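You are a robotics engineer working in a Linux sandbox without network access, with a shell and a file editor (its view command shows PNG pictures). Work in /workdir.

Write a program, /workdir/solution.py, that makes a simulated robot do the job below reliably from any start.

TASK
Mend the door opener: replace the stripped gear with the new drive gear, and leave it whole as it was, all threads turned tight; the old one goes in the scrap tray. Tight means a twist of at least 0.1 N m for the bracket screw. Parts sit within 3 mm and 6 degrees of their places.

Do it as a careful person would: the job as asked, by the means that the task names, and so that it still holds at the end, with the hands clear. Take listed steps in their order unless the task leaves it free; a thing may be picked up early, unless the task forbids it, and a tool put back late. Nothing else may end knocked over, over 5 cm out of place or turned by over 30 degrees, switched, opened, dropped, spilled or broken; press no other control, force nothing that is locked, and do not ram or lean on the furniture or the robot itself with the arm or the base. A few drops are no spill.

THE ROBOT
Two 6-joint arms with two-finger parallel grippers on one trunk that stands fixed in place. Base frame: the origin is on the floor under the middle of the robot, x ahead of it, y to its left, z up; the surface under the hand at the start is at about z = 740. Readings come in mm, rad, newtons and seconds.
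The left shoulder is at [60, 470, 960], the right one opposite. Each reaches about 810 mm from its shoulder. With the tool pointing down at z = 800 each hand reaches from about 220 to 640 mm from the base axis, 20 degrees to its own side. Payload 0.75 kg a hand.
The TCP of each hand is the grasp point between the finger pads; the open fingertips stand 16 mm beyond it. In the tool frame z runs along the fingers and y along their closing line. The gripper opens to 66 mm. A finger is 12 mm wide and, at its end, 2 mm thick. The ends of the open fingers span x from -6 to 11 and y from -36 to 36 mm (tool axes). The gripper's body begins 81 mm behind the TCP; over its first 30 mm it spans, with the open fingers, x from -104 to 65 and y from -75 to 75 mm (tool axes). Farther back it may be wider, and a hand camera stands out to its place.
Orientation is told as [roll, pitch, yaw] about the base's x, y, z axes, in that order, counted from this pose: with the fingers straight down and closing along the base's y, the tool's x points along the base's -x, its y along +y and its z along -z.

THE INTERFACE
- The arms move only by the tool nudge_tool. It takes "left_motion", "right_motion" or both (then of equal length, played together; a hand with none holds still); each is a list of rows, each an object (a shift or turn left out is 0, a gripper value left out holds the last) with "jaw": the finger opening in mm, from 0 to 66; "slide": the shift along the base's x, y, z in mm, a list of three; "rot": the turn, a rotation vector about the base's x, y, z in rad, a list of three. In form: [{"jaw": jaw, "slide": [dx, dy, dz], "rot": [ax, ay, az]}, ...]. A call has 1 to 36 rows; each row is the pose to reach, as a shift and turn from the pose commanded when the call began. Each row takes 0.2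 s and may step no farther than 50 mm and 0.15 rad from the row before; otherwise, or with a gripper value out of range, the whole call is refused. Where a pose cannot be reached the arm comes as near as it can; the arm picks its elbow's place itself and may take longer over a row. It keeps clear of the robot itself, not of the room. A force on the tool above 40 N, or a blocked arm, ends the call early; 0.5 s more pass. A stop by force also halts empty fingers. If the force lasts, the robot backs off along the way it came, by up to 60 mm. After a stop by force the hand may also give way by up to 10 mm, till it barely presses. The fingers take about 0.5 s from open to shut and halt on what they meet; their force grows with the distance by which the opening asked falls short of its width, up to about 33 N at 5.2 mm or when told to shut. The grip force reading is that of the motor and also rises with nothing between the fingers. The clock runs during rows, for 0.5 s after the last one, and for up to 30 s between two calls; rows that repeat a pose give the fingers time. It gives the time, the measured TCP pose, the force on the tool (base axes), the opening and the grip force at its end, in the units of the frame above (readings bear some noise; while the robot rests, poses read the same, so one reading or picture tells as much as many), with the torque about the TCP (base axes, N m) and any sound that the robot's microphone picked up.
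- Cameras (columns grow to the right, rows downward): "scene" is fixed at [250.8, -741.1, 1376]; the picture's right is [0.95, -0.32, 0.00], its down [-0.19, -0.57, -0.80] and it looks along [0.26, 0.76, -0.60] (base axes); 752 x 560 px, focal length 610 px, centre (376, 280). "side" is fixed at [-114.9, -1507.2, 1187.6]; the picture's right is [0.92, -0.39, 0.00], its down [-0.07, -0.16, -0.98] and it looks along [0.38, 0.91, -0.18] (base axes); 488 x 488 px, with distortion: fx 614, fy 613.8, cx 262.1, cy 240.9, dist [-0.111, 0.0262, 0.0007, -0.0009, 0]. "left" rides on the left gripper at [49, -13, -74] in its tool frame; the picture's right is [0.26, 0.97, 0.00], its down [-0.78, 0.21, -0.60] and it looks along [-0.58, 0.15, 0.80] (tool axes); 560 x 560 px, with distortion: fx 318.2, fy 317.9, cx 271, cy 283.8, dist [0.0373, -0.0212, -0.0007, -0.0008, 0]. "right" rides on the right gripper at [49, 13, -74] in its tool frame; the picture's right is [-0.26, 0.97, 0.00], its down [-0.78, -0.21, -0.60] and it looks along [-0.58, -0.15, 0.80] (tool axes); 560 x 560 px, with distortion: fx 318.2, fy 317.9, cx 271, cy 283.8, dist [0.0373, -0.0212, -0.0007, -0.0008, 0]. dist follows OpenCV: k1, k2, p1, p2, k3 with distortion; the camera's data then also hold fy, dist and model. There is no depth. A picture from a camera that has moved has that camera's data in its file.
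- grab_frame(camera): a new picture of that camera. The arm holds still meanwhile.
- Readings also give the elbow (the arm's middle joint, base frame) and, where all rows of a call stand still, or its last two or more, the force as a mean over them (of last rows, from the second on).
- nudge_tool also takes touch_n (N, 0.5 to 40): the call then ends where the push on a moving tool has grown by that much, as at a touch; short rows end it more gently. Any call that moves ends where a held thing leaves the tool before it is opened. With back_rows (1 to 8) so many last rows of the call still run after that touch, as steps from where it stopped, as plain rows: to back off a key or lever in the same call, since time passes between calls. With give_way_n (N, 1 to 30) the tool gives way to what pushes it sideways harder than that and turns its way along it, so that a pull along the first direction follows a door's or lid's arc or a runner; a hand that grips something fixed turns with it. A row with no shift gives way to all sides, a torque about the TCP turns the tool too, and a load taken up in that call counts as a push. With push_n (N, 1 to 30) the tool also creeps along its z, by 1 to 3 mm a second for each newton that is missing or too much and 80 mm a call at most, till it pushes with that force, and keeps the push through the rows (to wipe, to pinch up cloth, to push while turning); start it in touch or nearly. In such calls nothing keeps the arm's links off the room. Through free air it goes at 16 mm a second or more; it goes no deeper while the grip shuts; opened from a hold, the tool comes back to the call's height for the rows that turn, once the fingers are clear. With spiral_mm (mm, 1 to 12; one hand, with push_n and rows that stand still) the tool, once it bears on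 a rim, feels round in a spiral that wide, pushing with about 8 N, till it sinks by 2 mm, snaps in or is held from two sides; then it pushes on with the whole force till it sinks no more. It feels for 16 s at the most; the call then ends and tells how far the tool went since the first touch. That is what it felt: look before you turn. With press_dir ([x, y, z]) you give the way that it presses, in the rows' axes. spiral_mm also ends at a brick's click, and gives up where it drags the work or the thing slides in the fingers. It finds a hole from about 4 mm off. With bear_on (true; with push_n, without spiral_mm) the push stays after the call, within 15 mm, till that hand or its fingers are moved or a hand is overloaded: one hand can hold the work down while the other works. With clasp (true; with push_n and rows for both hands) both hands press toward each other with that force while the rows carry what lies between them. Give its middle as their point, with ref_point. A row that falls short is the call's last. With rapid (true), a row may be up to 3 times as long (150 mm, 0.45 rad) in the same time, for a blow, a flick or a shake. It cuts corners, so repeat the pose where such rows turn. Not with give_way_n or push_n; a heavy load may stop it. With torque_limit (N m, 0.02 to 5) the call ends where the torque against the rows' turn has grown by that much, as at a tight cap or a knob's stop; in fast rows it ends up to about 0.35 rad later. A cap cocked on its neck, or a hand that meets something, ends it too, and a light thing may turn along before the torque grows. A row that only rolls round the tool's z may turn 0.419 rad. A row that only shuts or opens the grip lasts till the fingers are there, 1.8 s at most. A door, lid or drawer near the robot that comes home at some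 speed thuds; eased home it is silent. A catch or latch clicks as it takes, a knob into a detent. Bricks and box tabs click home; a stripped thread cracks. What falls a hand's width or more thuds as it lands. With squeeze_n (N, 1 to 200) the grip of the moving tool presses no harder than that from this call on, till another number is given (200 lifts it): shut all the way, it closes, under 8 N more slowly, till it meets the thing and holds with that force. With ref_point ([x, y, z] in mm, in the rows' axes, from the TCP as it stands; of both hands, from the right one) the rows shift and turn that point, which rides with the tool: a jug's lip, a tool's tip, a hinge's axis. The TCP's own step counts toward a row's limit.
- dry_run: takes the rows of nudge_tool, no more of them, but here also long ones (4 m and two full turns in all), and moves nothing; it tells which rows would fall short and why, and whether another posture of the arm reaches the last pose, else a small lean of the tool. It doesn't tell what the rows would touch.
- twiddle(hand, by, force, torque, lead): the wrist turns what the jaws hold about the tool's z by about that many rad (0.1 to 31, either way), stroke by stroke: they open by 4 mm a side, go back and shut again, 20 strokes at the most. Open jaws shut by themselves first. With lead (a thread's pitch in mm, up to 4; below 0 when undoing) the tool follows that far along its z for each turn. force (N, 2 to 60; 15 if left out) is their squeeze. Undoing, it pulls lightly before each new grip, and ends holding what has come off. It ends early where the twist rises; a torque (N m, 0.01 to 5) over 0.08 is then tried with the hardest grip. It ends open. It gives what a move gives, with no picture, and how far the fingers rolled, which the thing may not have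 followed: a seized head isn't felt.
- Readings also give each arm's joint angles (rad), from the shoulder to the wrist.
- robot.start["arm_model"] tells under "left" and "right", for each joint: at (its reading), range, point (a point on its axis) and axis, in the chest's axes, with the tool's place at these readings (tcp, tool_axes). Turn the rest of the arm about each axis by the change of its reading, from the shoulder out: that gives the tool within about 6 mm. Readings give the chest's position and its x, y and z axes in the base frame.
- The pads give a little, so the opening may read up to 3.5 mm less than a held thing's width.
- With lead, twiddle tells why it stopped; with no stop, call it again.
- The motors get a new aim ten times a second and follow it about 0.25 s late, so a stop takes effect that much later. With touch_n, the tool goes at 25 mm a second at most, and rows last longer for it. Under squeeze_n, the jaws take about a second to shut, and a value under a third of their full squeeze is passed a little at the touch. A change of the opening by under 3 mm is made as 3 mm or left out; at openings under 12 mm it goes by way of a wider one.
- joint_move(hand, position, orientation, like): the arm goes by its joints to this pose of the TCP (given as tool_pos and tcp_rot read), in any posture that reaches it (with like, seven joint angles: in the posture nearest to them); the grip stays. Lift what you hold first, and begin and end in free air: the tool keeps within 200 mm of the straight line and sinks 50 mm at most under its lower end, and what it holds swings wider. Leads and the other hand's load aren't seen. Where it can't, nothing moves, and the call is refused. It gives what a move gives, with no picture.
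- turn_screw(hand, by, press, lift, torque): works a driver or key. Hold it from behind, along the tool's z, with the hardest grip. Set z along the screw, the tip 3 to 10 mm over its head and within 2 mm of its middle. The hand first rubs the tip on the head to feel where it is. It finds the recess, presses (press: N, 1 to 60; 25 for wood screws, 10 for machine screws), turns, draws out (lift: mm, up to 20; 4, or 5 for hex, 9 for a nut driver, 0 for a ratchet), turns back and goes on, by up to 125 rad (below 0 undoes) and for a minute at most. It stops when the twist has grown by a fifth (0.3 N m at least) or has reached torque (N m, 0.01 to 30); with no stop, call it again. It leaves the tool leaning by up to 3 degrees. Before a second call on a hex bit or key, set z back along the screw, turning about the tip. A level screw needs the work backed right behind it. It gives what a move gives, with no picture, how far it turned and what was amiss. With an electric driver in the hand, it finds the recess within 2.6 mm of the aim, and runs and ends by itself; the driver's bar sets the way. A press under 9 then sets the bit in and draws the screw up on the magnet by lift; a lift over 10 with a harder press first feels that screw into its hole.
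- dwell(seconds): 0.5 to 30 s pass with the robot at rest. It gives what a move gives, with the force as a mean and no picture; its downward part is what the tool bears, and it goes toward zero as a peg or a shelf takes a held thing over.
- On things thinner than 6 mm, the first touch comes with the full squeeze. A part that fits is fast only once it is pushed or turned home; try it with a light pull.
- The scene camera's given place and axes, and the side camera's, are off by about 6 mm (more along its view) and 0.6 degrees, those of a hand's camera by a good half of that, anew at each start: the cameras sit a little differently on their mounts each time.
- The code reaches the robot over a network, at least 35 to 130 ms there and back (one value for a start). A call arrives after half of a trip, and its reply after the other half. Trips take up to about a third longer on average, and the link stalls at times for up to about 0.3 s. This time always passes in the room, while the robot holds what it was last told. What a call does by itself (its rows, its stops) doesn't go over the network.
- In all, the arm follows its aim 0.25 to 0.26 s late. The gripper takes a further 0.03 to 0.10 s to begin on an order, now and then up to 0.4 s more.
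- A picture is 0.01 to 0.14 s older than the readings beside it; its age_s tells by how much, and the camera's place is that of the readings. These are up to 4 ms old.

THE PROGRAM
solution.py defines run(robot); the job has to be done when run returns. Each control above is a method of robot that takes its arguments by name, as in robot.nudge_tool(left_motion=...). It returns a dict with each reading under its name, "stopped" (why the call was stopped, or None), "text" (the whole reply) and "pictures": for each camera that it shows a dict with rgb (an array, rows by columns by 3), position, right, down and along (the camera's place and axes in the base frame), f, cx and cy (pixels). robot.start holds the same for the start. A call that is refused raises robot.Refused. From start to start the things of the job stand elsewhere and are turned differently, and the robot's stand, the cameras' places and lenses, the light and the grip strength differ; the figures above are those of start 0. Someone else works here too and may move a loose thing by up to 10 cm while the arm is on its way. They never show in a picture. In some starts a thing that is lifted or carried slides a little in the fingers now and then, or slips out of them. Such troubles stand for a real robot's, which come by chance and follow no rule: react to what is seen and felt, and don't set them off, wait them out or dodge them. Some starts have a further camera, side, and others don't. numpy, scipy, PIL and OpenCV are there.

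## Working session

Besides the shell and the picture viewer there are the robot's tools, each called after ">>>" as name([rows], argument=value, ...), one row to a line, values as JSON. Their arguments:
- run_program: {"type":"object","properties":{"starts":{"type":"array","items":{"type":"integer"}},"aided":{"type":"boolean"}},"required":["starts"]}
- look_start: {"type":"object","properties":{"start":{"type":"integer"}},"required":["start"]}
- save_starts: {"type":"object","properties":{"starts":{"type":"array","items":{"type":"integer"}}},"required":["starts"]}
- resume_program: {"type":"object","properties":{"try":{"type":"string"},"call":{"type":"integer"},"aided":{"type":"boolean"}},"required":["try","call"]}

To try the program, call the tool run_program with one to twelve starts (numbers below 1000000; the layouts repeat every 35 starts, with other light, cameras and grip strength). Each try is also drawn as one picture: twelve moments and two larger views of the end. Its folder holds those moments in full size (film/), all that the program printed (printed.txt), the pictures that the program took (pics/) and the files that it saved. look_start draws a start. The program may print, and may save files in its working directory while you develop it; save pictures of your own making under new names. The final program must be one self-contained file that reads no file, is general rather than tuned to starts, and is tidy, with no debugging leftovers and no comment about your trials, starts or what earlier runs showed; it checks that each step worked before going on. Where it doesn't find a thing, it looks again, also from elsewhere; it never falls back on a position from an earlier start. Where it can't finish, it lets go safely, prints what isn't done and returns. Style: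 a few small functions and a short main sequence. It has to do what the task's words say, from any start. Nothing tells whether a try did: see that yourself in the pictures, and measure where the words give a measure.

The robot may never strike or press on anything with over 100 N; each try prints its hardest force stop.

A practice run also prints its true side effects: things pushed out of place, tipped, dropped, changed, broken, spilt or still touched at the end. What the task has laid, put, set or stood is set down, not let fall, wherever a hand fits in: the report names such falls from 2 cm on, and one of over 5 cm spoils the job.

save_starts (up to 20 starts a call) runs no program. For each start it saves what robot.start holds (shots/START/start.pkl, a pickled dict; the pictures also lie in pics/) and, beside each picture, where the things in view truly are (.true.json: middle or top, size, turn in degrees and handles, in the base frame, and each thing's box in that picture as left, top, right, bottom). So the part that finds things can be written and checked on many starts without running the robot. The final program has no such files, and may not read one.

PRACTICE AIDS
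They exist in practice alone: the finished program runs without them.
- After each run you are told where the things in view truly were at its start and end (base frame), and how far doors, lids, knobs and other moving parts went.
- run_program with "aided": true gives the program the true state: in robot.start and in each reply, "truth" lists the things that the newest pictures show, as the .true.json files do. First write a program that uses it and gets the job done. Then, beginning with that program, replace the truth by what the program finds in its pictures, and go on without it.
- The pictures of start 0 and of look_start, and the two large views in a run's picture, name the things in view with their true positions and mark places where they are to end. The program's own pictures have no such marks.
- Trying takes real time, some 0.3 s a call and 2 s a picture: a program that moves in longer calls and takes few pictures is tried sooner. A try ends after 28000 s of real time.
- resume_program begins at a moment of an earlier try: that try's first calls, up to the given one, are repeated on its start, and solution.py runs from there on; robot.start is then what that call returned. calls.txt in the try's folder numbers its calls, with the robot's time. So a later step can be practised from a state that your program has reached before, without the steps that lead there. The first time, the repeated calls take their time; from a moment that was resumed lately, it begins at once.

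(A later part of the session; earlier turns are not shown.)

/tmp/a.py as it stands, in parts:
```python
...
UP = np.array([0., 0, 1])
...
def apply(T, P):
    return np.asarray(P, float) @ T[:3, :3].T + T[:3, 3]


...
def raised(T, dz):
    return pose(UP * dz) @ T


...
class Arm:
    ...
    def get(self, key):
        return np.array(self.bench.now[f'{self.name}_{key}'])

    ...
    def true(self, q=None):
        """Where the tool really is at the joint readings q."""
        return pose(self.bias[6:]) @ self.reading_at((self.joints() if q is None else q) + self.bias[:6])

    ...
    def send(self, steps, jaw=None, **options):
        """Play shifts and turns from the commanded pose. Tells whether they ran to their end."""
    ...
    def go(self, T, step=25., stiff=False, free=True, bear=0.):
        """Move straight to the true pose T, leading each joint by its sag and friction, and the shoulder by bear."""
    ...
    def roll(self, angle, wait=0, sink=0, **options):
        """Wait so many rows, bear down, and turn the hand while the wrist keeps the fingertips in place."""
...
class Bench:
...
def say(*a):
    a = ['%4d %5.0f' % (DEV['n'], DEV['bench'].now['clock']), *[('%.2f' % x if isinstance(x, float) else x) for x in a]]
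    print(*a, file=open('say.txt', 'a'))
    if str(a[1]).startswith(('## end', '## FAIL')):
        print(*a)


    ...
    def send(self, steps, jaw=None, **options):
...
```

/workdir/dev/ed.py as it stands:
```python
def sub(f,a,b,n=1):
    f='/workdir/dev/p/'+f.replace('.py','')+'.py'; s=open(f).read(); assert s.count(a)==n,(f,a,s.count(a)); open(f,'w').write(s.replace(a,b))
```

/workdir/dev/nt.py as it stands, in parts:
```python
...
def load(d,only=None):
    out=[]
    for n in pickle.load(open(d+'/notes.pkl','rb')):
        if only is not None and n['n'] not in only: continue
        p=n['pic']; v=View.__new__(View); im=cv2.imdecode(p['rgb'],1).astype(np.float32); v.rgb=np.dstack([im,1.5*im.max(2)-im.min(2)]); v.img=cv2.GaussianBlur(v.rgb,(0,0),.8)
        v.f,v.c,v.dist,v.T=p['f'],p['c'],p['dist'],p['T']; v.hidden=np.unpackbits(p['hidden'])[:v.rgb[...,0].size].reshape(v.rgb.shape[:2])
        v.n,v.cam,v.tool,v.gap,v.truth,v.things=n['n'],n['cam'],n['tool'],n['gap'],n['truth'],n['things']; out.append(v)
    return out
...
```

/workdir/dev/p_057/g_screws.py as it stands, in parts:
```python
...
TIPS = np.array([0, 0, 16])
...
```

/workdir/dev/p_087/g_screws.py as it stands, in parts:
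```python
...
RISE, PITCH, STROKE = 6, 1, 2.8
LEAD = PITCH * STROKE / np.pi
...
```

```bash
cd /workdir/runs; for r in 090 091; do grep -v -E 'route|land \[| ease|locate' $r*/say.txt | awk '/\* bracket screw/{printf " S%s%s%s/%s", $6,$7,$8,$10; next} {printf "\n%s", substr($0,1,125)}' | head -44; done
```

```text
 465   869 ## end 17 cpu 0.38
 468   873 in hand bracket [-0.29 -0.33  0.39] [ 0.76 12.02  3.42] 0.32 at [456.9    6.12 871.95] 39.4
 468   873    * bearing bracket [449.0, 7.0, 887.0] -83.00 27 S[444.0,61.0,906.0]/27 S[457.0,-42.0,854.0]/27
 468   873 choose bracket left cost 10.50 tilt 12.03 [308. -54. 757.] -0.00 48
 474   884 peek [29.01 55.3  -1.24] -0.82
 476   885 spot sprocket [ 0.39 -0.8  -0.52] [ 0.14  0.03 -0.  ] 0.46
 476   885    * chain sprocket [303.0, -59.0, 748.0] -102.00 0
 478   887 find sprocket [303.74 -36.71 738.76] 0.61
 478   887 MISSED the sprocket is not where it was
 484   897 choose bracket left cost 15.91 tilt 12.03 [304. -37. 757.] -0.00 44
 488   906 peek [29.15 81.45 -1.16] -0.23
 490   907 spot sprocket [  5.83 -18.05   0.47] [  0.12  -0.02 -22.83] 0.69
 490   907    * chain sprocket [303.0, -59.0, 748.0] -102.00 0
 493   911 in hand bracket [ 0.6  -0.06 -1.06] [-0.14 24.05  0.47] 0.28 at [307.65 -51.46 803.18] 39.4
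 493   911    * bearing bracket [301.0, -54.0, 817.0] -62.00 31 S[277.0,-8.0,840.0]/31 S[322.0,-96.0,779.0]/31
 502   924 pressed [ 2.57 -5.54 -3.71] [-1.5  3.8  8. ]
 502   924    * bearing bracket [303.0, -61.0, 766.0] -63.00 15 S[278.0,-10.0,774.0]/15 S[328.0,-110.0,747.0]/50
 506   928 spot bracket [-1.17  0.26 -0.27] [-0.04  0.09  1.77] 0.93
 506   928    * bearing bracket [302.0, -59.0, 763.0] -63.00 0 S[276.0,-8.0,756.0]/0 S[329.0,-111.0,756.0]/0
 506   928 choose bracket left cost 27.08 tilt 12.03 [308. -55. 757.] 0.04 43 [456.  12. 812.] -0.76 24
 510   932 spot bracket [-0.03 -0.19  0.52] [0.04 0.16 0.02] 0.94
 510   932    * bearing bracket [302.0, -59.0, 763.0] -63.00 0 S[276.0,-8.0,756.0]/0 S[329.0,-111.0,756.0]/0
 516   941 pinched bracket [ 0.17 -0.5   0.99] 39.7 [ 2.6 -4.4  0.6]
 529   963 in hand bracket [-0.2  -0.    0.48] [ 0.1  -0.26  0.34] 0.95 at [455.15  13.38 877.73] 39.7
 529   963    * bearing bracket [449.0, 10.0, 884.0] -90.00 1 S[450.0,68.0,878.0]/1 S[450.0,-49.0,876.0]/1
 530   967 peek [ -3.13 -78.3   -0.34] -0.47
 535   973 in hand bracket [ 0.03 -0.01 -0.04] [ 0.04  0.03 -0.03] 0.93 at [456.13  13.12 879.32] 39.7
 535   973    * bearing bracket [449.0, 11.0, 886.0] -90.00 1 S[450.0,68.0,879.0]/1 S[450.0,-48.0,877.0]/1
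 544   985     landed [ 0.05  1.21 -1.54] [ 3.7 -3.9 -0.7] 8
 545  1006    seek [ 0.18  0.87 -3.32] [-6.9  7.5  7.3]  None
 550  1010 pressed [ 0.9  -0.52 -3.34] [ 0.2 -0.8  7.8]
 550  1010    * bearing bracket [450.0, 9.0, 819.0] -90.00 0 S[450.0,68.0,817.0]/0 S[450.0,-48.0,817.0]/0
 554  1016 spot on shaft bracket [0.01 0.2  0.42] [-0.16  0.08  0.04] 0.92
 554  1016    * bearing bracket [450.0, 9.0, 818.0] -90.00 0 S[450.0,68.0,817.0]/0 S[450.0,-48.0,817.0]/0
 566  1030   head [-0.23  0.66  6.79] 1.00 True S[450.0,68.0,817.0]/0 S[450.0,-48.0,817.0]/0
 569  1033   head [-0.21  0.89  6.36] 1.00 True S[450.0,68.0,817.0]/0 S[450.0,-48.0,817.0]/0
 580  1052   head [-0.34  0.32  5.68] 1.00 True S[450.0,68.0,817.0]/0 S[450.0,-48.0,817.0]/0
 583  1056   head [-0.3   0.19  6.03] 1.00 True S[450.0,68.0,817.0]/0 S[450.0,-48.0,817.0]/0
 583  1056 ## end extra
 481   856 ## end 17 cpu 0.63
 484   860 in hand bracket [ 2.92 -0.04  7.07] [  1.73 -21.81   3.83] 0.20 at [460.14 -22.34 852.59] 34.2
 484   860    * bearing bracket [455.0, -20.0, 888.0] -97.00 33 S[461.0,25.0,849.0]/33 S[448.0,-71.0,913.0]/33
 484   860 choose bracket right cost 6.81 tilt 4.01 [307.  45. 757.] 0.00 53
 488   868 peek [ 27.79 -53.28  -1.29] -0.43
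 490   869 spot sprocket [ 0.25 -0.15 -0.4 ] [-0.07 -0.05  0.  ] 0.90
 490   869    * chain sprocket [304.0, 47.0, 748.0] -79.00 0
 496   877 in hand bracket [2.44 0.1  4.42] [ -0.46 -21.21  -1.75] 0.20 at [308.    44.51 810.59] 34.2
 496   877    * bearing bracket [308.0, 53.0, 843.0] -118.00 44 S[326.0,86.0,796.0]/44 S[286.0,13.0,876.0]/44
 505   891 pressed [ 1.62  3.38 -1.97] [ -4.1 -11.6  10. ]
 505   891    * bearing bracket [307.0, 53.0, 781.0] -118.00 29 S[330.0,96.0,748.0]/40 S[282.0,6.0,802.0]/29
 509   896 spot bracket [-0.1   3.13  0.71] [-0.1  -0.08 -7.11] 0.89
 509   896    * bearing bracket [305.0, 48.0, 763.0] -123.00 0 S[329.0,94.0,764.0]/72 S[274.0,-1.0,756.0]/0
 509   896 choose bracket right cost 29.97 tilt 4.01 [308.  48. 758.] -0.13 51 [454. -39. 812.] 0.76 25
 513   900 spot bracket [-0.18 -0.01  0.14] [-0.08 -0.09 -0.02] 0.96
 513   900    * bearing bracket [305.0, 48.0, 763.0] -123.00 0 S[329.0,94.0,764.0]/72 S[274.0,-1.0,756.0]/0
 518   908 pinched bracket [-0.24  0.09  0.44] 39.5 [-0.9 -1.1  0. ]
 529   924 in hand bracket [0.13 0.   0.08] [-0.11 -0.38 -0.12] 0.92 at [454.5  -40.01 879.98] 39.5
 529   924    * bearing bracket [451.0, -41.0, 886.0] -90.00 1 S[446.0,11.0,887.0]/71 S[452.0,-99.0,880.0]/1
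 532   932 peek [69.08 53.88 -2.68] -0.52
 537   938 in hand bracket [ 0.03 -0.01 -0.02] [-0.03  0.02  0.02] 0.94 at [452.75 -38.92 881.04] 39.5
 537   938    * bearing bracket [449.0, -40.0, 887.0] -90.00 1 S[444.0,12.0,888.0]/71 S[450.0,-97.0,881.0]/1
 546   950     landed [-0.25  0.41  0.48] [-0.4 -0.3 -0.3] 7
 547   968    seek [ 0.08  1.36 -2.55] [5.1 6.4 5.1] : it sank and bears again, or is held from two sides; the com None
 551   972 pressed [ 0.37  1.45 -2.57] [-0.3 -0.6  7.6]
 551   972    * bearing bracket [450.0, -39.0, 819.0] -91.00 0 S[447.0,14.0,819.0]/69 S[450.0,-98.0,817.0]/0
 555   977 spot on shaft bracket [-0.19 -0.29  0.37] [ 0.08  0.02 -0.52] 0.88
 555   977    * bearing bracket [450.0, -39.0, 818.0] -91.00 0 S[447.0,14.0,819.0]/69 S[450.0,-98.0,817.0]/0
 567   997   head [ 0.26 -0.01  4.15] 0.06 True S[447.0,14.0,819.0]/69 S[450.0,-98.0,817.0]/0
 570  1000   head [0.3  0.06 4.  ] 0.12 True S[447.0,14.0,819.0]/69 S[450.0,-98.0,817.0]/0
 573  1003   head [0.07 0.28 1.39] 0.25 True S[447.0,14.0,819.0]/69 S[450.0,-98.0,817.0]/0
 576  1006   head [0.19 0.38 1.67] 0.06 True S[447.0,14.0,819.0]/69 S[450.0,-98.0,817.0]/0
 579  1009   head [0.02 0.25 4.04] 0.19 True S[447.0,14.0,819.0]/69 S[450.0,-98.0,817.0]/0
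 582  1012   head [0.22 0.54 3.18] 0.19 True S[447.0,14.0,819.0]/69 S[450.0,-98.0,817.0]/0
 582  1012 MISSED the left screw is not in its hole
 585  1017 choose bracket right cost 19.32 tilt 4.01 [454. -39. 812.] 0.76 25 [454. -39. 812.] 0.76 25
 591  1031 spot on shaft bracket [-0.28 -0.33  0.2 ] [ 0.22  0.03 -0.5 ] 0.87
 591  1031    * bearing bracket [450.0, -39.0, 818.0] -91.00 0 S[447.0,14.0,819.0]/69 S[450.0,-98.0,817.0]/0
 595  1038 pinched bracket [-0.28  1.05  1.56] 39.7 [1.2 2.6 0.3]
 608  1061 in hand bracket [0.25 0.04 0.36] [-0.12 -5.56  0.2 ] 0.97 at [454.29 -40.22 877.8 ] 39.7
 608  1061    * bearing bracket [451.0, -41.0, 884.0] -90.00 5 S[448.0,12.0,890.0]/74 S[451.0,-99.0,871.0]/5
 621  1078     landed [-0.96 -1.12 -4.25] [ 4.1  5.3 -0.5] 9
 622  1096    seek [ 0.07  2.43 -3.57] [ -9.4 -10.6  -0.9] : it sank and bears again, or is held from two sides; the com None
```

```bash
cd /workdir/runs; awk '$1>=700 && $1<=730' 087_start407/say.txt | grep -E 'stroke|STOP|head|landed' | cut -c1-220; awk '$1>=672 && $1<=700' 087_start414/say.txt | grep -E 'stroke|STOP|head|landed' | cut -c1-220; cd ../dev; python3 - <<'E'
import pickle
for s,n0 in ((407,724),(414,694)):
  for n,name,kw,rep in pickle.load(open(f'/workdir/runs/087_start{s}/log.pkl','rb')):
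    if n==n0: print(len(kw['left_motion'] if 'left_motion' in kw else kw['right_motion']),kw.get('squeeze_n'),rep['text'][:700])
E
grep -c 'STOPPED.*force on' ../runs/0{79,80,81,82,83,87}*/say.txt | grep -v ':0'
```

```text
 706  1144     landed [-0.4   0.25 -0.66] [-7.1 -7.6  0.9] 3
 707  1149   stroke [-0.4   0.25 -0.66] [-0.29  1.01 -0.62] [-8.  -8.4  4.9] 9.9
 714  1160     landed [ 0.82 -0.19  0.18] [-0.1 -2.4  2.2] 2
 715  1165   stroke [ 0.82 -0.19  0.18] [-1.49 -1.9  -0.52] [-7.3 -7.6  8.9] 10.6
 722  1176     landed [-0.16  0.14 -0.44] [-7.  -6.2  2.7] 2
 723  1182   stroke [-0.16  0.14 -0.44] [-3.46 -7.56 -0.68] [ -9.3 -11.   18.1] 9.0
 724  1182 STOPPED stopped in row 1 (right hand): the force on the tool passed its limit at 40 N (the readings are from after the stop); the commanded pose is now the measured one [437.2  -91.71 832.27] 20.8
 677  1122     landed [ 0.15  0.12 -0.28] [ 1.6 -0.4  6. ] 2
 678  1127   stroke [ 0.15  0.12 -0.28] [ 0.34  0.01 -0.17] [-2.9  4.  11.1] 9.8
 685  1138     landed [-0.4   0.43 -0.5 ] [-2.6  2.6  5.1] 2
 686  1143   stroke [-0.4   0.43 -0.5 ] [-1.05  0.65 -0.36] [-2.6  2.2 13.8] 10.0
 692  1153     landed [-0.45  0.56 -0.34] [-1.4  1.8  5.4] 1
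 693  1158   stroke [-0.45  0.56 -0.34] [-11.63   1.03  -0.66] [-21.2  21.2  17.1] 6.8
 694  1159 STOPPED stopped in row 2 (left hand): the force on the tool passed its limit at 40 N (the readings are from after the stop); the commanded pose is now the measured one [396.89  78.94 832.62] 0.0
 700  1166   head [-0.67  0.11  1.17] 1.00 True
1 None clock: 1182.5
left_tool_pos: [291.1, 401.6, 1069.8]
left_tcp_rot: [-0.023, -0.014, 0.072]
left_ft_force: [0.3, 0.8, 0.5]
left_mean force: [-0.62, 0.31, -0.63]
left_moment: [0.0, 0.01, -0.01]
left_finger_gap: 48.2
left_gripper_force: 0.1
left_joint angles: [0.274, -0.403, 0.0, 1.939, 0.017, 1.585, 0.346]
left_elbow: [-1.0, 487.2, 1258.9]
right_tool_pos: [446.4, -92.2, 832.0]
right_tcp_rot: [-0.012, -0.049, -2.007]
right_ft_force: [-2.0, -2.6, -0.8]
right_mean force: [-8.25, -10.39, 17.67]
right_moment: [0.11, -0.08, 0.01]
right_finger_gap: 20.8
right_gripper_force: 0.0
right_joint angles: [0.775, 0.836, 0.0, 1.023, -0.005, 1.332, 2.784]
right_elbow: [247.9, -286.3, 1117.1]
right joints allow 
2 None clock: 1158.8
left_tool_pos: [386.4, 73.6, 835.5]
left_tcp_rot: [0.042, -0.089, 2.668]
left_ft_force: [-2.0, 2.6, 0.4]
left_moment: [-0.05, -0.18, -0.04]
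left_finger_gap: 0.0
left_gripper_force: 1.2
left_joint angles: [0.853, 0.74, 0.0, 1.196, 0.075, 1.272, -2.784]
left_elbow: [221.9, 284.0, 1140.9]
right_tool_pos: [282.7, -415.4, 1069.1]
right_tcp_rot: [-0.038, -0.04, -0.014]
right_ft_force: [0.2, 0.7, 0.0]
right_moment: [-0.02, 0.0, 0.0]
right_finger_gap: 30.1
right_gripper_force: 0.1
right_joint angles: [0.283, -0.447, 0.0, 1.977, -0.047, 1.585, 0.295]
right_elbow: [-13.0, -491.0, 1255.9]
left joints allow a turn about the tool's z of: [0.175, -5.76]
chest position: [0.0, -0.0, 960.0]
che
../runs/079_start352/say.txt:2
../runs/079_start353/say.txt:2
../runs/079_start354/say.txt:2
../runs/079_start355/say.txt:1
../runs/079_start360/say.txt:3
../runs/079_start361/say.txt:1
../runs/080_start363/say.txt:2
../runs/080_start368/say.txt:1
../runs/080_start373/say.txt:1
../runs/081_start374/say.txt:1
../runs/081_start376/say.txt:2
../runs/081_start378/say.txt:1
../runs/081_start379/say.txt:1
../runs/081_start381/say.txt:1
../runs/082_start385/say.txt:5
../runs/082_start390/say.txt:2
../runs/083_start397/say.txt:1
../runs/083_start398/say.txt:1
../runs/083_start399/say.txt:1
../runs/083_start400/say.txt:1
../runs/083_start403/say.txt:1
../runs/083_start404/say.txt:1
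../runs/087_start407/say.txt:1
../runs/087_start414/say.txt:1
```

```bash
cd /workdir/dev; python3 - <<'E'
import glob,re,numpy as np
# drift at the end of strokes, by step
R={}
for d in glob.glob('/workdir/runs/08[237]_*'):
    step=None
    for l in open(d+'/say.txt'):
        w=l.split()
        if len(w)>3 and w[2]=='##': step=w[3]
        if len(w)>3 and w[2]=='stroke':
            f=[float(x) for x in re.findall(r'-?\d+\.?\d*',l)]
            R.setdefault(step in('9','10'),[]).append((np.hypot(f[5],f[6]),f[10],f[11]))
for k,a in R.items():
    a=np.array(a); print(k,len(a),np.percentile(a[:,0],[50,75,85,90,95,99,100]).round(1),np.percentile(a[:,2],[0,1,5,10,50]))
    print(np.histogram(a[:,0],[0,1,2,2.5,3,4,5,7,10,20])[0])
E
grep -n 'roll(' p/*.py
```

```text
False 568 [ 0.7  1.   1.2  1.4  1.8  4.8 12.1] [0.  0.  9.1 9.4 9.7]
[431 116   8   3   4   0   1   2   3]
True 526 [ 1.1  1.9  3.6  9.3 10.7 12.1 12.8] [0.  0.  0.  6.1 9.9]
[235 171  27  10   6   2   4  30  41]
p/a_vision.py:238:    return np.vstack([line(p, q, np.cross(q - p, UP) / norm(q - p), cue, wall) for p, q in zip(P, np.roll(P, -1, 0))])
p/c_arm.py:272:    def roll(self, angle, wait=0, sink=0, **options):
p/g_screws.py:31:            arm.roll(angle - arm.wrist())
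p/g_screws.py:44:    arm.roll(-way * STROKE - arm.wrist())
p/g_screws.py:51:    arm.roll(way * STROKE - arm.wrist(), wait=4, sink=3, jaw=0, squeeze_n=squeeze)
```

```bash
cd /workdir/dev; python3 - <<'E'
from ed import sub
sub('c_arm','''    def roll(self, angle, wait=0, sink=0, **options):
        """Wait so many rows, bear down, and turn the hand while the wrist keeps the fingertips in place."""
        steps, wrist = [np.zeros(6)] * wait, apply(self.aim, (0, 0, -200))
''','''    def roll(self, angle, sink=0):
        """Bear down by sink and turn the hand, while the wrist keeps the fingertips in place."""
        steps, wrist = [], apply(self.aim, (0, 0, -200))
''')
sub('c_arm','''        return self.send(steps, **options)

    def jaw''','''        self.send(steps)

    def jaw''')
sub('g_screws','''def stroke(arm, p, way, squeeze):
    """Pinch a head with the fingertips at p and roll it, inward if way is 1. Tells whether the pinch held."""
''','''def pinch_head(arm, p, angle, squeeze):
    """Pinch a head with the fingertips at p and the wrist at that angle."""
''')
sub('g_screws','''    arm.roll(-way * STROKE - arm.wrist())
''','''    arm.roll(angle - arm.wrist())
''')
sub('g_screws','''    a = apply(arm.true(), TIPS) - p  #D
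    arm.roll(way * STROKE - arm.wrist(), wait=4, sink=3, jaw=0, squeeze_n=squeeze)
    say('  stroke', a, apply(arm.true(), TIPS) - p, arm.get('ft_force'), arm.get('finger_gap'))  #D
    if arm.get('finger_gap') < 8:
        arm.go(raised(arm.true(), 12), free=False)
    return arm.get('finger_gap') > 8
''','''    arm.jaw(0, 3, squeeze_n=squeeze)


def stroke(arm, p, way, squeeze, legs):
    """Pinch a head and roll it, inward if way is 1. Tells whether the fingers stayed on it and round its middle."""
    pinch_head(arm, p, -way * STROKE, squeeze)
    a = apply(arm.true(), TIPS) - p  #D
    for leg in range(legs):
        arm.roll((way * STROKE - arm.wrist()) / (legs - leg), 0 if leg else 3)
        say('  stroke', a, apply(arm.true(), TIPS) - p, arm.get('ft_force'), arm.get('finger_gap'))  #D
        if arm.get('finger_gap') < 8 or norm((apply(arm.true(), TIPS) - p)[:2]) > 3.5:
            arm.jaw(21)
            arm.go(raised(arm.true(), 12), free=False)
            return False
    return True
''')
sub('g_screws','''        squeezes = [(14 if left - k * LEAD > 1.5 else 9) if way > 0 else 14 if height > 2 else 200 for k in range(strokes)]
        held = next((k for k in range(strokes) if not stroke(arm, seated - UP, way, squeezes[k])), strokes)
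''','''        styles = [(9, 4) if way > 0 and left - k * LEAD < 1.5 else (200, 1) if way < 0 and height < 2 else (14, 1)
                  for k in range(strokes)]
        held = next((k for k, style in enumerate(styles) if not stroke(arm, seated - UP, way, *style)), strokes)
''')
E
python3 mp.py; rm -rf p_092; cp -r p p_092; sed -n 36,85p p/g_screws.py
```

```text
        if seen > 1.4:
            return T[2, 3] - seated[2]


def pinch_head(arm, p, angle, squeeze):
    """Pinch a head with the fingertips at p and the wrist at that angle."""
    arm.jaw(21, 1)
    arm.go(leaning(arm, p + UP * 16, arm.wrist()), free=False)
    arm.roll(angle - arm.wrist())
    arm.go(leaning(arm, p + UP * 8, arm.wrist()), free=False)
    for _ in range(3):
        arm.land(TIPS, p, 4.5, 2, .8)
        if apply(arm.true(), TIPS)[2] < p[2] + 1.8:
            break
    arm.jaw(0, 3, squeeze_n=squeeze)


def stroke(arm, p, way, squeeze, legs):
    """Pinch a head and roll it, inward if way is 1. Tells whether the fingers stayed on it and round its middle."""
    pinch_head(arm, p, -way * STROKE, squeeze)
    a = apply(arm.true(), TIPS) - p  #D
    for leg in range(legs):
        arm.roll((way * STROKE - arm.wrist()) / (legs - leg), 0 if leg else 3)
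        say('  stroke', a, apply(arm.true(), TIPS) - p, arm.get('ft_force'), arm.get('finger_gap'))  #D
        if arm.get('finger_gap') < 8 or norm((apply(arm.true(), TIPS) - p)[:2]) > 3.5:
            arm.jaw(21)
            arm.go(raised(arm.true(), 12), free=False)
            return False
    return True


def spin(bench, name, way):
    """Run a screw in to its seat (way 1) or out of its thread (way -1) with the fingers.

    The head's height and the strokes so far tell how many are left; one more is added to be sure.
    """
    (arm, seated), gone, finished = visit(bench, name), 0, False
    for _ in range(10):
        height = head_height(arm, seated)
        if height is None and way < 0:
            return
        if height is None:
            raise Missed(f'the {name} screw is not in its hole')
        left = max(height if way > 0 else RISE - min(height + .6, gone), 0)
        if left < 1.2 and finished:
            return
        strokes = 4 if left > 4.5 else int(left / LEAD) + 2
        styles = [(9, 4) if way > 0 and left - k * LEAD < 1.5 else (200, 1) if way < 0 and height < 2 else (14, 1)
                  for k in range(strokes)]
        held = next((k for k, style in enumerate(styles) if not stroke(arm, seated - UP, way, *style)), strokes)
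```

>>> run_program(starts=[419,420,421,422,423,424,425,426,427,428,429,430], aided=true)

```text
start 419: the program ran to its end; ended at 1515 s after 913 calls; force stops 0; side effects: none; picture: runs/092_start419/film.png
truly, at the start (base frame, mm): new drive gear middle [514.0, 344.0, 755.0], turned -29.0 degrees; bearing bracket middle [450.0, 60.0, 818.0], turned -90.0 degrees; chain sprocket middle [450.0, 60.0, 833.0], turned -90.0 degrees; bracket screw middle [450.0, 118.0, 811.0], turned -90.0 degrees; bracket screw middle [450.0, 2.0, 811.0], turned -90.0 degrees; shaft cap middle [450.0, 60.0, 851.0], turned -90.0 degrees; stripped gear middle [450.0, 60.0, 789.0], turned -90.0 degrees; scrap tray inside top [582.0, -211.0, 744.0], turned -14.0 degrees; cross screwdriver middle [389.0, -311.0, 848.0], turned -80.0 degrees; screw block middle [357.0, -257.0, 775.0], turned -62.0 degrees; scrap tray middle [582.0, -211.0, 754.0], turned -104.0 degrees
truly, at the end (base frame, mm): new drive gear middle [450.0, 60.0, 789.0], turned -100.0 degrees; bearing bracket middle [450.0, 61.0, 818.0], turned -91.0 degrees; chain sprocket middle [450.0, 60.0, 833.0], turned -86.0 degrees; bracket screw middle [450.0, 118.0, 811.0], turned -150.0 degrees; bracket screw middle [450.0, 2.0, 811.0], turned -114.0 degrees; shaft cap middle [450.0, 60.0, 851.0], turned -86.0 degrees; stripped gear middle [583.0, -201.0, 759.0], turned -117.0 degrees; scrap tray inside top [582.0, -211.0, 744.0], turned -14.0 degrees; cross screwdriver middle [391.0, -311.0, 848.0], turned -78.0 degrees; screw block middle [357.0, -257.0, 775.0], turned -61.0 degrees; scrap tray middle [582.0, -211.0, 754.0], turned -104.0 degrees
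 913  1514 ## end 17 cpu 25.60

start 420: the program ran to its end; ended at 1596 s after 975 calls; force stops 0; side effects: none; picture: runs/092_start420/film.png
truly, at the start (base frame, mm): new drive gear middle [483.0, 324.0, 755.0], turned -6.0 degrees; bearing bracket middle [450.0, -40.0, 818.0], turned -90.0 degrees; chain sprocket middle [450.0, -40.0, 833.0], turned -90.0 degrees; bracket screw middle [450.0, 18.0, 811.0], turned -90.0 degrees; bracket screw middle [450.0, -98.0, 811.0], turned -90.0 degrees; shaft cap middle [450.0, -40.0, 851.0], turned -90.0 degrees; stripped gear middle [450.0, -40.0, 789.0], turned -90.0 degrees; scrap tray inside top [547.0, -323.0, 744.0], turned 4.0 degrees; cross screwdriver middle [424.0, -339.0, 848.0], turned -96.0 degrees; screw block middle [408.0, -278.0, 775.0], turned -78.0 degrees
truly, at the end (base frame, mm): new drive gear middle [450.0, -40.0, 789.0], turned -38.0 degrees; bearing bracket middle [450.0, -40.0, 818.0], turned -91.0 degrees; chain sprocket middle [450.0, -40.0, 833.0], turned -98.0 degrees; bracket screw middle [450.0, 18.0, 811.0], turned -153.0 degrees; shaft cap middle [450.0, -40.0, 851.0], turned -92.0 degrees; stripped gear middle [549.0, -317.0, 759.0], turned -161.0 degrees; scrap tray inside top [547.0, -323.0, 744.0], turned 4.0 degrees; cross screwdriver middle [418.0, -342.0, 848.0], turned -27.0 degrees; screw block middle [408.0, -278.0, 775.0], turned -77.0 degrees; scrap tray middle [547.0, -323.0, 754.0], turned -86.0 degrees
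 975  1596 ## end 17 cpu 28.94

start 421: the program ran to its end; ended at 1637 s after 1052 calls; force stops 0; side effects: none; picture: runs/092_start421/film.png
truly, at the start (base frame, mm): new drive gear middle [377.0, 179.0, 755.0], turned -69.0 degrees; bearing bracket middle [450.0, -90.0, 818.0], turned -90.0 degrees; chain sprocket middle [450.0, -90.0, 833.0], turned -90.0 degrees; bracket screw middle [450.0, -32.0, 811.0], turned -90.0 degrees; bracket screw middle [450.0, -148.0, 811.0], turned -90.0 degrees; shaft cap middle [450.0, -90.0, 851.0], turned -90.0 degrees; stripped gear middle [450.0, -90.0, 789.0], turned -90.0 degrees; scrap tray inside top [601.0, -303.0, 744.0], turned 0.0 degrees; cross screwdriver middle [458.0, -364.0, 848.0], turned -91.0 degrees; screw block middle [437.0, -304.0, 775.0], turned -73.0 degrees
truly, at the end (base frame, mm): new drive gear middle [450.0, -90.0, 789.0], turned -145.0 degrees; bearing bracket middle [450.0, -90.0, 818.0], turned -91.0 degrees; chain sprocket middle [450.0, -90.0, 833.0], turned -99.0 degrees; bracket screw middle [450.0, -32.0, 811.0], turned -122.0 degrees; bracket screw middle [450.0, -148.0, 811.0], turned -131.0 degrees; shaft cap middle [450.0, -90.0, 851.0], turned -91.0 degrees; stripped gear middle [603.0, -303.0, 759.0], turned -77.0 degrees; scrap tray inside top [601.0, -303.0, 744.0], turned 0.0 degrees; cross screwdriver middle [454.0, -363.0, 848.0], turned -55.0 degrees; screw block middle [437.0, -304.0, 775.0], turned -73.0 degrees
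1052  1637 ## end 17 cpu 32.78

start 422: the program ran to its end; ended at 1534 s after 975 calls; force stops 0; side effects: none; picture: runs/092_start422/film.png
truly, at the start (base frame, mm): new drive gear middle [603.0, 124.0, 755.0], turned 151.0 degrees; bearing bracket middle [450.0, 60.0, 818.0], turned -90.0 degrees; chain sprocket middle [450.0, 60.0, 833.0], turned -90.0 degrees; bracket screw middle [450.0, 118.0, 811.0], turned -90.0 degrees; bracket screw middle [450.0, 2.0, 811.0], turned -90.0 degrees; shaft cap middle [450.0, 60.0, 851.0], turned -90.0 degrees; stripped gear middle [450.0, 60.0, 789.0], turned -90.0 degrees; scrap tray inside top [627.0, -147.0, 744.0], turned 11.0 degrees; cross screwdriver middle [332.0, -287.0, 848.0], turned -124.0 degrees; screw block middle [346.0, -225.0, 775.0], turned -106.0 degrees; scrap tray middle [627.0, -147.0, 754.0], turned -79.0 degrees
truly, at the end (base frame, mm): new drive gear middle [450.0, 60.0, 789.0], turned 157.0 degrees; bearing bracket middle [450.0, 60.0, 818.0], turned -89.0 degrees; chain sprocket middle [450.0, 60.0, 833.0], turned -83.0 degrees; bracket screw middle [450.0, 118.0, 811.0], turned -143.0 degrees; bracket screw middle [450.0, 2.0, 811.0], turned 92.0 degrees; shaft cap middle [450.0, 60.0, 851.0], turned -84.0 degrees; stripped gear middle [636.0, -149.0, 759.0], turned -114.0 degrees; scrap tray inside top [627.0, -147.0, 744.0], turned 11.0 degrees; cross screwdriver middle [327.0, -283.0, 848.0], turned -70.0 degrees; screw block middle [347.0, -225.0, 775.0], turned -106.0 degrees
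 975  1534 ## end 17 cpu 29.99

start 423: the program ran to its end; ended at 1640 s after 1001 calls; force stops 0; side effects: none; picture: runs/092_start423/film.png
truly, at the start (base frame, mm): new drive gear middle [480.0, 429.0, 755.0], turned -46.0 degrees; bearing bracket middle [450.0, 60.0, 818.0], turned -90.0 degrees; chain sprocket middle [450.0, 60.0, 833.0], turned -90.0 degrees; bracket screw middle [450.0, 118.0, 811.0], turned -90.0 degrees; bracket screw middle [450.0, 2.0, 811.0], turned -90.0 degrees; shaft cap middle [450.0, 60.0, 851.0], turned -90.0 degrees; stripped gear middle [450.0, 60.0, 789.0], turned -90.0 degrees; scrap tray inside top [545.0, -194.0, 744.0], turned 16.0 degrees; cross screwdriver middle [352.0, -187.0, 848.0], turned -95.0 degrees; screw block middle [334.0, -126.0, 775.0], turned -77.0 degrees; scrap tray middle [545.0, -194.0, 754.0], turned -74.0 degrees
truly, at the end (base frame, mm): new drive gear middle [450.0, 60.0, 789.0], turned -128.0 degrees; bearing bracket middle [450.0, 61.0, 818.0], turned -90.0 degrees; chain sprocket middle [450.0, 60.0, 833.0], turned -81.0 degrees; bracket screw middle [450.0, 118.0, 811.0], turned -146.0 degrees; bracket screw middle [450.0, 2.0, 811.0], turned 129.0 degrees; shaft cap middle [450.0, 60.0, 851.0], turned -103.0 degrees; stripped gear middle [547.0, -194.0, 759.0], turned -113.0 degrees; scrap tray inside top [545.0, -194.0, 744.0], turned 16.0 degrees; cross screwdriver middle [346.0, -191.0, 848.0], turned -26.0 degrees; screw block middle [335.0, -127.0, 775.0], turned -77.0 degrees; scrap tray middle [545.0, -194.0, 754.0], turned -74.0 degrees
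1001  1640 ## end 17 cpu 33.25

start 424: the program ran to its end; ended at 1355 s after 872 calls; force stops 5, the hardest at 48 N; side effects: none; picture: runs/092_start424/film.png
truly, at the start (base frame, mm): new drive gear middle [366.0, 326.0, 755.0], turned 27.0 degrees; bearing bracket middle [350.0, 60.0, 818.0], turned -90.0 degrees; chain sprocket middle [350.0, 60.0, 833.0], turned -90.0 degrees; bracket screw middle [350.0, 118.0, 811.0], turned -90.0 degrees; bracket screw middle [350.0, 2.0, 811.0], turned -90.0 degrees; shaft cap middle [350.0, 60.0, 851.0], turned -90.0 degrees; stripped gear middle [350.0, 60.0, 789.0], turned -90.0 degrees; scrap tray inside top [466.0, -116.0, 744.0], turned 13.0 degrees; cross screwdriver middle [315.0, -286.0, 848.0], turned -118.0 degrees; scrap tray middle [466.0, -116.0, 754.0], turned -77.0 degrees; screw block middle [323.0, -224.0, 775.0], turned -100.0 degrees; leaflet middle [698.0, 137.0, 873.0], turned -90.0 degrees
truly, at the end (base frame, mm): new drive gear middle [350.0, 60.0, 789.0], turned -22.0 degrees; bearing bracket middle [350.0, 60.0, 818.0], turned -91.0 degrees; chain sprocket middle [433.0, 382.0, 748.0], turned -49.0 degrees; bracket screw middle [350.0, 118.0, 817.0], turned -153.0 degrees; bracket screw middle [350.0, 2.0, 811.0], turned 169.0 degrees; shaft cap middle [251.0, -73.0, 748.0], turned -66.0 degrees; stripped gear middle [471.0, -116.0, 759.0], turned -129.0 degrees; scrap tray inside top [467.0, -116.0, 744.0], turned 13.0 degrees; scrap tray middle [467.0, -116.0, 754.0], turned -77.0 degrees; screw block middle [323.0, -224.0, 775.0], turned -100.0 degrees; cross screwdriver middle [315.0, -286.0, 848.0], turned -118.0 degrees; leaflet middle [698.0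, 137.0, 873.0], turned -90.0 degrees
<run_path>.Failed: the right screw does not turn
 872  1355 ## FAILED in 9

start 425: the program ran to its end; ended at 1423 s after 875 calls; force stops 0; side effects: none; picture: runs/092_start425/film.png
truly, at the start (base frame, mm): new drive gear middle [399.0, 272.0, 755.0], turned -113.0 degrees; bearing bracket middle [400.0, -40.0, 818.0], turned -90.0 degrees; chain sprocket middle [400.0, -40.0, 833.0], turned -90.0 degrees; bracket screw middle [400.0, 18.0, 811.0], turned -90.0 degrees; bracket screw middle [400.0, -98.0, 811.0], turned -90.0 degrees; shaft cap middle [400.0, -40.0, 851.0], turned -90.0 degrees; stripped gear middle [400.0, -40.0, 789.0], turned -90.0 degrees; scrap tray inside top [538.0, -281.0, 744.0], turned -7.0 degrees; cross screwdriver middle [424.0, -335.0, 848.0], turned -105.0 degrees; screw block middle [418.0, -272.0, 775.0], turned -87.0 degrees; scrap tray middle [538.0, -281.0, 754.0], turned -97.0 degrees
truly, at the end (base frame, mm): new drive gear middle [400.0, -40.0, 789.0], turned -134.0 degrees; bearing bracket middle [400.0, -39.0, 818.0], turned -91.0 degrees; chain sprocket middle [400.0, -40.0, 833.0], turned -92.0 degrees; bracket screw middle [400.0, 18.0, 811.0], turned 130.0 degrees; bracket screw middle [400.0, -98.0, 811.0], turned 167.0 degrees; shaft cap middle [400.0, -40.0, 851.0], turned -92.0 degrees; stripped gear middle [541.0, -278.0, 759.0], turned -160.0 degrees; scrap tray inside top [538.0, -281.0, 744.0], turned -7.0 degrees; cross screwdriver middle [418.0, -333.0, 848.0], turned -54.0 degrees; screw block middle [418.0, -272.0, 775.0], turned -87.0 degrees; scrap tray middle [538.0, -281.0, 754.0], turned -97.0 degrees
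 875  1423 ## end 17 cpu 27.16

start 426: the program ran to its end; ended at 1520 s after 918 calls; force stops 0; side effects: none; picture: runs/092_start426/film.png
truly, at the start (base frame, mm): new drive gear middle [635.0, 357.0, 755.0], turned 88.0 degrees; bearing bracket middle [400.0, 10.0, 818.0], turned -90.0 degrees; chain sprocket middle [400.0, 10.0, 833.0], turned -90.0 degrees; bracket screw middle [400.0, 68.0, 811.0], turned -90.0 degrees; bracket screw middle [400.0, -48.0, 811.0], turned -90.0 degrees; shaft cap middle [400.0, 10.0, 851.0], turned -90.0 degrees; stripped gear middle [400.0, 10.0, 789.0], turned -90.0 degrees; scrap tray inside top [520.0, -204.0, 744.0], turned 21.0 degrees; cross screwdriver middle [294.0, -321.0, 848.0], turned -114.0 degrees; screw block middle [299.0, -258.0, 775.0], turned -96.0 degrees; scrap tray middle [520.0, -204.0, 754.0], turned -69.0 degrees; leaflet middle [719.0, -56.0, 873.0], turned -87.0 degrees
truly, at the end (base frame, mm): new drive gear middle [400.0, 10.0, 789.0], turned 10.0 degrees; bearing bracket middle [400.0, 11.0, 818.0], turned -91.0 degrees; chain sprocket middle [400.0, 10.0, 833.0], turned -90.0 degrees; bracket screw middle [400.0, 68.0, 811.0], turned -134.0 degrees; bracket screw middle [400.0, -48.0, 811.0], turned -158.0 degrees; shaft cap middle [400.0, 10.0, 851.0], turned -90.0 degrees; stripped gear middle [519.0, -201.0, 759.0], turned -158.0 degrees; scrap tray inside top [520.0, -204.0, 744.0], turned 20.0 degrees; cross screwdriver middle [294.0, -325.0, 848.0], turned -164.0 degrees; screw block middle [299.0, -258.0, 775.0], turned -96.0 degrees; scrap tray middle [520.0, -204.0, 754.0], turned -70.0 degrees
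 918  1520 ## end 17 cpu 30.15

start 427: the program ran to its end; ended at 1818 s after 1113 calls; force stops 0; side effects: none; picture: runs/092_start427/film.png
truly, at the start (base frame, mm): new drive gear middle [641.0, 381.0, 755.0], turned -109.0 degrees; bearing bracket middle [450.0, -40.0, 818.0], turned -90.0 degrees; chain sprocket middle [450.0, -40.0, 833.0], turned -90.0 degrees; bracket screw middle [450.0, 18.0, 811.0], turned -90.0 degrees; bracket screw middle [450.0, -98.0, 811.0], turned -90.0 degrees; shaft cap middle [450.0, -40.0, 851.0], turned -90.0 degrees; stripped gear middle [450.0, -40.0, 789.0], turned -90.0 degrees; scrap tray inside top [575.0, -323.0, 744.0], turned -16.0 degrees; cross screwdriver middle [345.0, -405.0, 848.0], turned -97.0 degrees; screw block middle [330.0, -343.0, 775.0], turned -79.0 degrees; scrap tray middle [575.0, -323.0, 754.0], turned -106.0 degrees; leaflet middle [692.0, 30.0, 873.0], turned -89.0 degrees
truly, at the end (base frame, mm): new drive gear middle [450.0, -40.0, 789.0], turned -153.0 degrees; bearing bracket middle [450.0, -40.0, 818.0], turned -91.0 degrees; chain sprocket middle [450.0, -40.0, 833.0], turned -96.0 degrees; bracket screw middle [450.0, 18.0, 811.0], turned -135.0 degrees; bracket screw middle [450.0, -98.0, 811.0], turned -84.0 degrees; shaft cap middle [450.0, -40.0, 851.0], turned -93.0 degrees; stripped gear middle [576.0, -317.0, 759.0], turned -161.0 degrees; scrap tray inside top [575.0, -323.0, 744.0], turned -16.0 degrees; cross screwdriver middle [340.0, -405.0, 848.0], turned -52.0 degrees; screw block middle [331.0, -343.0, 775.0], turned -79.0 degrees; scrap tray middle [575.0, -323.0, 754.0], turned -106.0 degrees
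1113  1818 ## end 17 cpu 35.84

start 428: the program ran to its end; ended at 1846 s after 1170 calls; force stops 1, the hardest at 46 N; side effects: none; picture: runs/092_start428/film.png
truly, at the start (base frame, mm): new drive gear middle [526.0, 341.0, 755.0], turned 95.0 degrees; bearing bracket middle [450.0, 60.0, 818.0], turned -90.0 degrees; chain sprocket middle [450.0, 60.0, 833.0], turned -90.0 degrees; bracket screw middle [450.0, 118.0, 811.0], turned -90.0 degrees; bracket screw middle [450.0, 2.0, 811.0], turned -90.0 degrees; shaft cap middle [450.0, 60.0, 851.0], turned -90.0 degrees; stripped gear middle [450.0, 60.0, 789.0], turned -90.0 degrees; scrap tray inside top [589.0, -158.0, 744.0], turned -20.0 degrees; cross screwdriver middle [340.0, -227.0, 848.0], turned -121.0 degrees; screw block middle [351.0, -165.0, 775.0], turned -103.0 degrees; scrap tray middle [589.0, -158.0, 754.0], turned -110.0 degrees
truly, at the end (base frame, mm): new drive gear middle [450.0, 60.0, 789.0], turned 22.0 degrees; bearing bracket middle [450.0, 61.0, 818.0], turned -89.0 degrees; chain sprocket middle [450.0, 60.0, 833.0], turned -84.0 degrees; bracket screw middle [450.0, 118.0, 811.0], turned -91.0 degrees; bracket screw middle [450.0, 2.0, 811.0], turned -173.0 degrees; shaft cap middle [450.0, 60.0, 851.0], turned -83.0 degrees; stripped gear middle [595.0, -155.0, 759.0], turned -111.0 degrees; scrap tray inside top [589.0, -158.0, 744.0], turned -20.0 degrees; cross screwdriver middle [333.0, -228.0, 848.0], turned -51.0 degrees; screw block middle [351.0, -165.0, 775.0], turned -103.0 degrees
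1170  1846 ## end 17 cpu 31.65

start 429: the program ran to its end; ended at 1510 s after 942 calls; force stops 0; side effects: none; picture: runs/092_start429/film.png
truly, at the start (base frame, mm): new drive gear middle [350.0, 224.0, 755.0], turned -66.0 degrees; bearing bracket middle [400.0, -40.0, 818.0], turned -90.0 degrees; chain sprocket middle [400.0, -40.0, 833.0], turned -90.0 degrees; bracket screw middle [400.0, 18.0, 811.0], turned -90.0 degrees; bracket screw middle [400.0, -98.0, 811.0], turned -90.0 degrees; shaft cap middle [400.0, -40.0, 851.0], turned -90.0 degrees; stripped gear middle [400.0, -40.0, 789.0], turned -90.0 degrees; scrap tray inside top [476.0, -228.0, 744.0], turned -8.0 degrees; cross screwdriver middle [318.0, -344.0, 848.0], turned -108.0 degrees; screw block middle [315.0, -280.0, 775.0], turned -90.0 degrees; scrap tray middle [476.0, -228.0, 754.0], turned -98.0 degrees; leaflet middle [705.0, -40.0, 873.0], turned -92.0 degrees
truly, at the end (base frame, mm): new drive gear middle [400.0, -40.0, 789.0], turned -81.0 degrees; bearing bracket middle [400.0, -40.0, 818.0], turned -91.0 degrees; chain sprocket middle [400.0, -40.0, 833.0], turned -20.0 degrees; bracket screw middle [400.0, 18.0, 811.0], turned -140.0 degrees; bracket screw middle [400.0, -98.0, 811.0], turned -162.0 degrees; shaft cap middle [400.0, -40.0, 851.0], turned -91.0 degrees; stripped gear middle [479.0, -222.0, 759.0], turned -156.0 degrees; scrap tray inside top [476.0, -228.0, 744.0], turned -8.0 degrees; cross screwdriver middle [318.0, -344.0, 848.0], turned -93.0 degrees; screw block middle [315.0, -280.0, 775.0], turned -90.0 degrees; scrap tray middle [476.0, -228.0, 754.0], turned -98.0 degrees
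 942  1510 ## end 17 cpu 31.08

start 430: the program ran to its end; ended at 1439 s after 910 calls; force stops 0; side effects: none; picture: runs/092_start430/film.png
truly, at the start (base frame, mm): new drive gear middle [523.0, 304.0, 755.0], turned 75.0 degrees; bearing bracket middle [400.0, 10.0, 818.0], turned -90.0 degrees; chain sprocket middle [400.0, 10.0, 833.0], turned -90.0 degrees; bracket screw middle [400.0, 68.0, 811.0], turned -90.0 degrees; bracket screw middle [400.0, -48.0, 811.0], turned -90.0 degrees; shaft cap middle [400.0, 10.0, 851.0], turned -90.0 degrees; stripped gear middle [400.0, 10.0, 789.0], turned -90.0 degrees; scrap tray inside top [634.0, -214.0, 744.0], turned -9.0 degrees; cross screwdriver middle [335.0, -335.0, 848.0], turned -112.0 degrees; screw block middle [337.0, -271.0, 775.0], turned -94.0 degrees
truly, at the end (base frame, mm): new drive gear middle [400.0, 10.0, 789.0], turned 5.0 degrees; bearing bracket middle [400.0, 10.0, 818.0], turned -91.0 degrees; chain sprocket middle [400.0, 10.0, 833.0], turned -90.0 degrees; bracket screw middle [400.0, 68.0, 811.0], turned -146.0 degrees; bracket screw middle [400.0, -48.0, 811.0], turned -96.0 degrees; shaft cap middle [400.0, 10.0, 851.0], turned -111.0 degrees; stripped gear middle [642.0, -222.0, 759.0], turned -121.0 degrees; scrap tray inside top [634.0, -214.0, 744.0], turned -9.0 degrees; cross screwdriver middle [329.0, -336.0, 848.0], turned -47.0 degrees; screw block middle [336.0, -272.0, 775.0], turned -94.0 degrees
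 910  1440 ## end 17 cpu 28.83
```

```bash
cd /workdir/dev; python3 sm.py 92
```

```text
092_start419 ## end 17 rocks 6:1 sweeps 2
092_start420 ## end 17 rocks 8:1 sweeps 4
092_start421 ## end 17 rocks 7:5 sweeps 2
    [7] 415 STOP True [377.73 200.56 770.54] 26.4; [7] 417 STOP True [384.38 198.77 774.38] 25.6; [7] 419 STOP True [368.52 194.76 770.99] 25.4; [7] 421 STOP True [364.33 188.99 771.3 ] 25.4; [7] 424 STOP True [367.05 189.1 778.42] 25.4; [7] 426 STOP True [364.72 191.1 776.91] 25.4; [7] 429 STOP True [371.14 188.9 784.01] 25.4; [7] 431 STOP True [368.24 192.03 781.39] 25.4; [7] 434 STOP True [372.72 186.62 789.52] 25.4; [7] 436 STOP True [373.98 181.46 790.28] 25.2; [7] 461 the new gear does not go down x3
092_start422 ## end 17 rocks  sweeps 2
    [11] 783 the screwdriver was not seen standing in its block
092_start423 ## end 17 rocks 5:4 sweeps 3
    [14] 904 SLIP; [14] 905 the left arm was stopped on its way; [15] 962 the shaft cap is not where it was
092_start424 ## FAILED in rocks  sweeps 0
    [8] 454 SLIP; [8] 455 the left arm was stopped on its way; [8] 472 FORCE x4; [9] 748 FORCE; [9]  Failed: the right screw does not turn
092_start425 ## end 17 rocks  sweeps 2
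092_start426 ## end 17 rocks  sweeps 2
092_start427 ## end 17 rocks  sweeps 6
092_start428 ## end 17 rocks  sweeps 6
    [9] 614 FORCE
092_start429 ## end 17 rocks 8:2 sweeps 2
    [14] 850 the sprocket is not where it was
092_start430 ## end 17 rocks  sweeps 2
```

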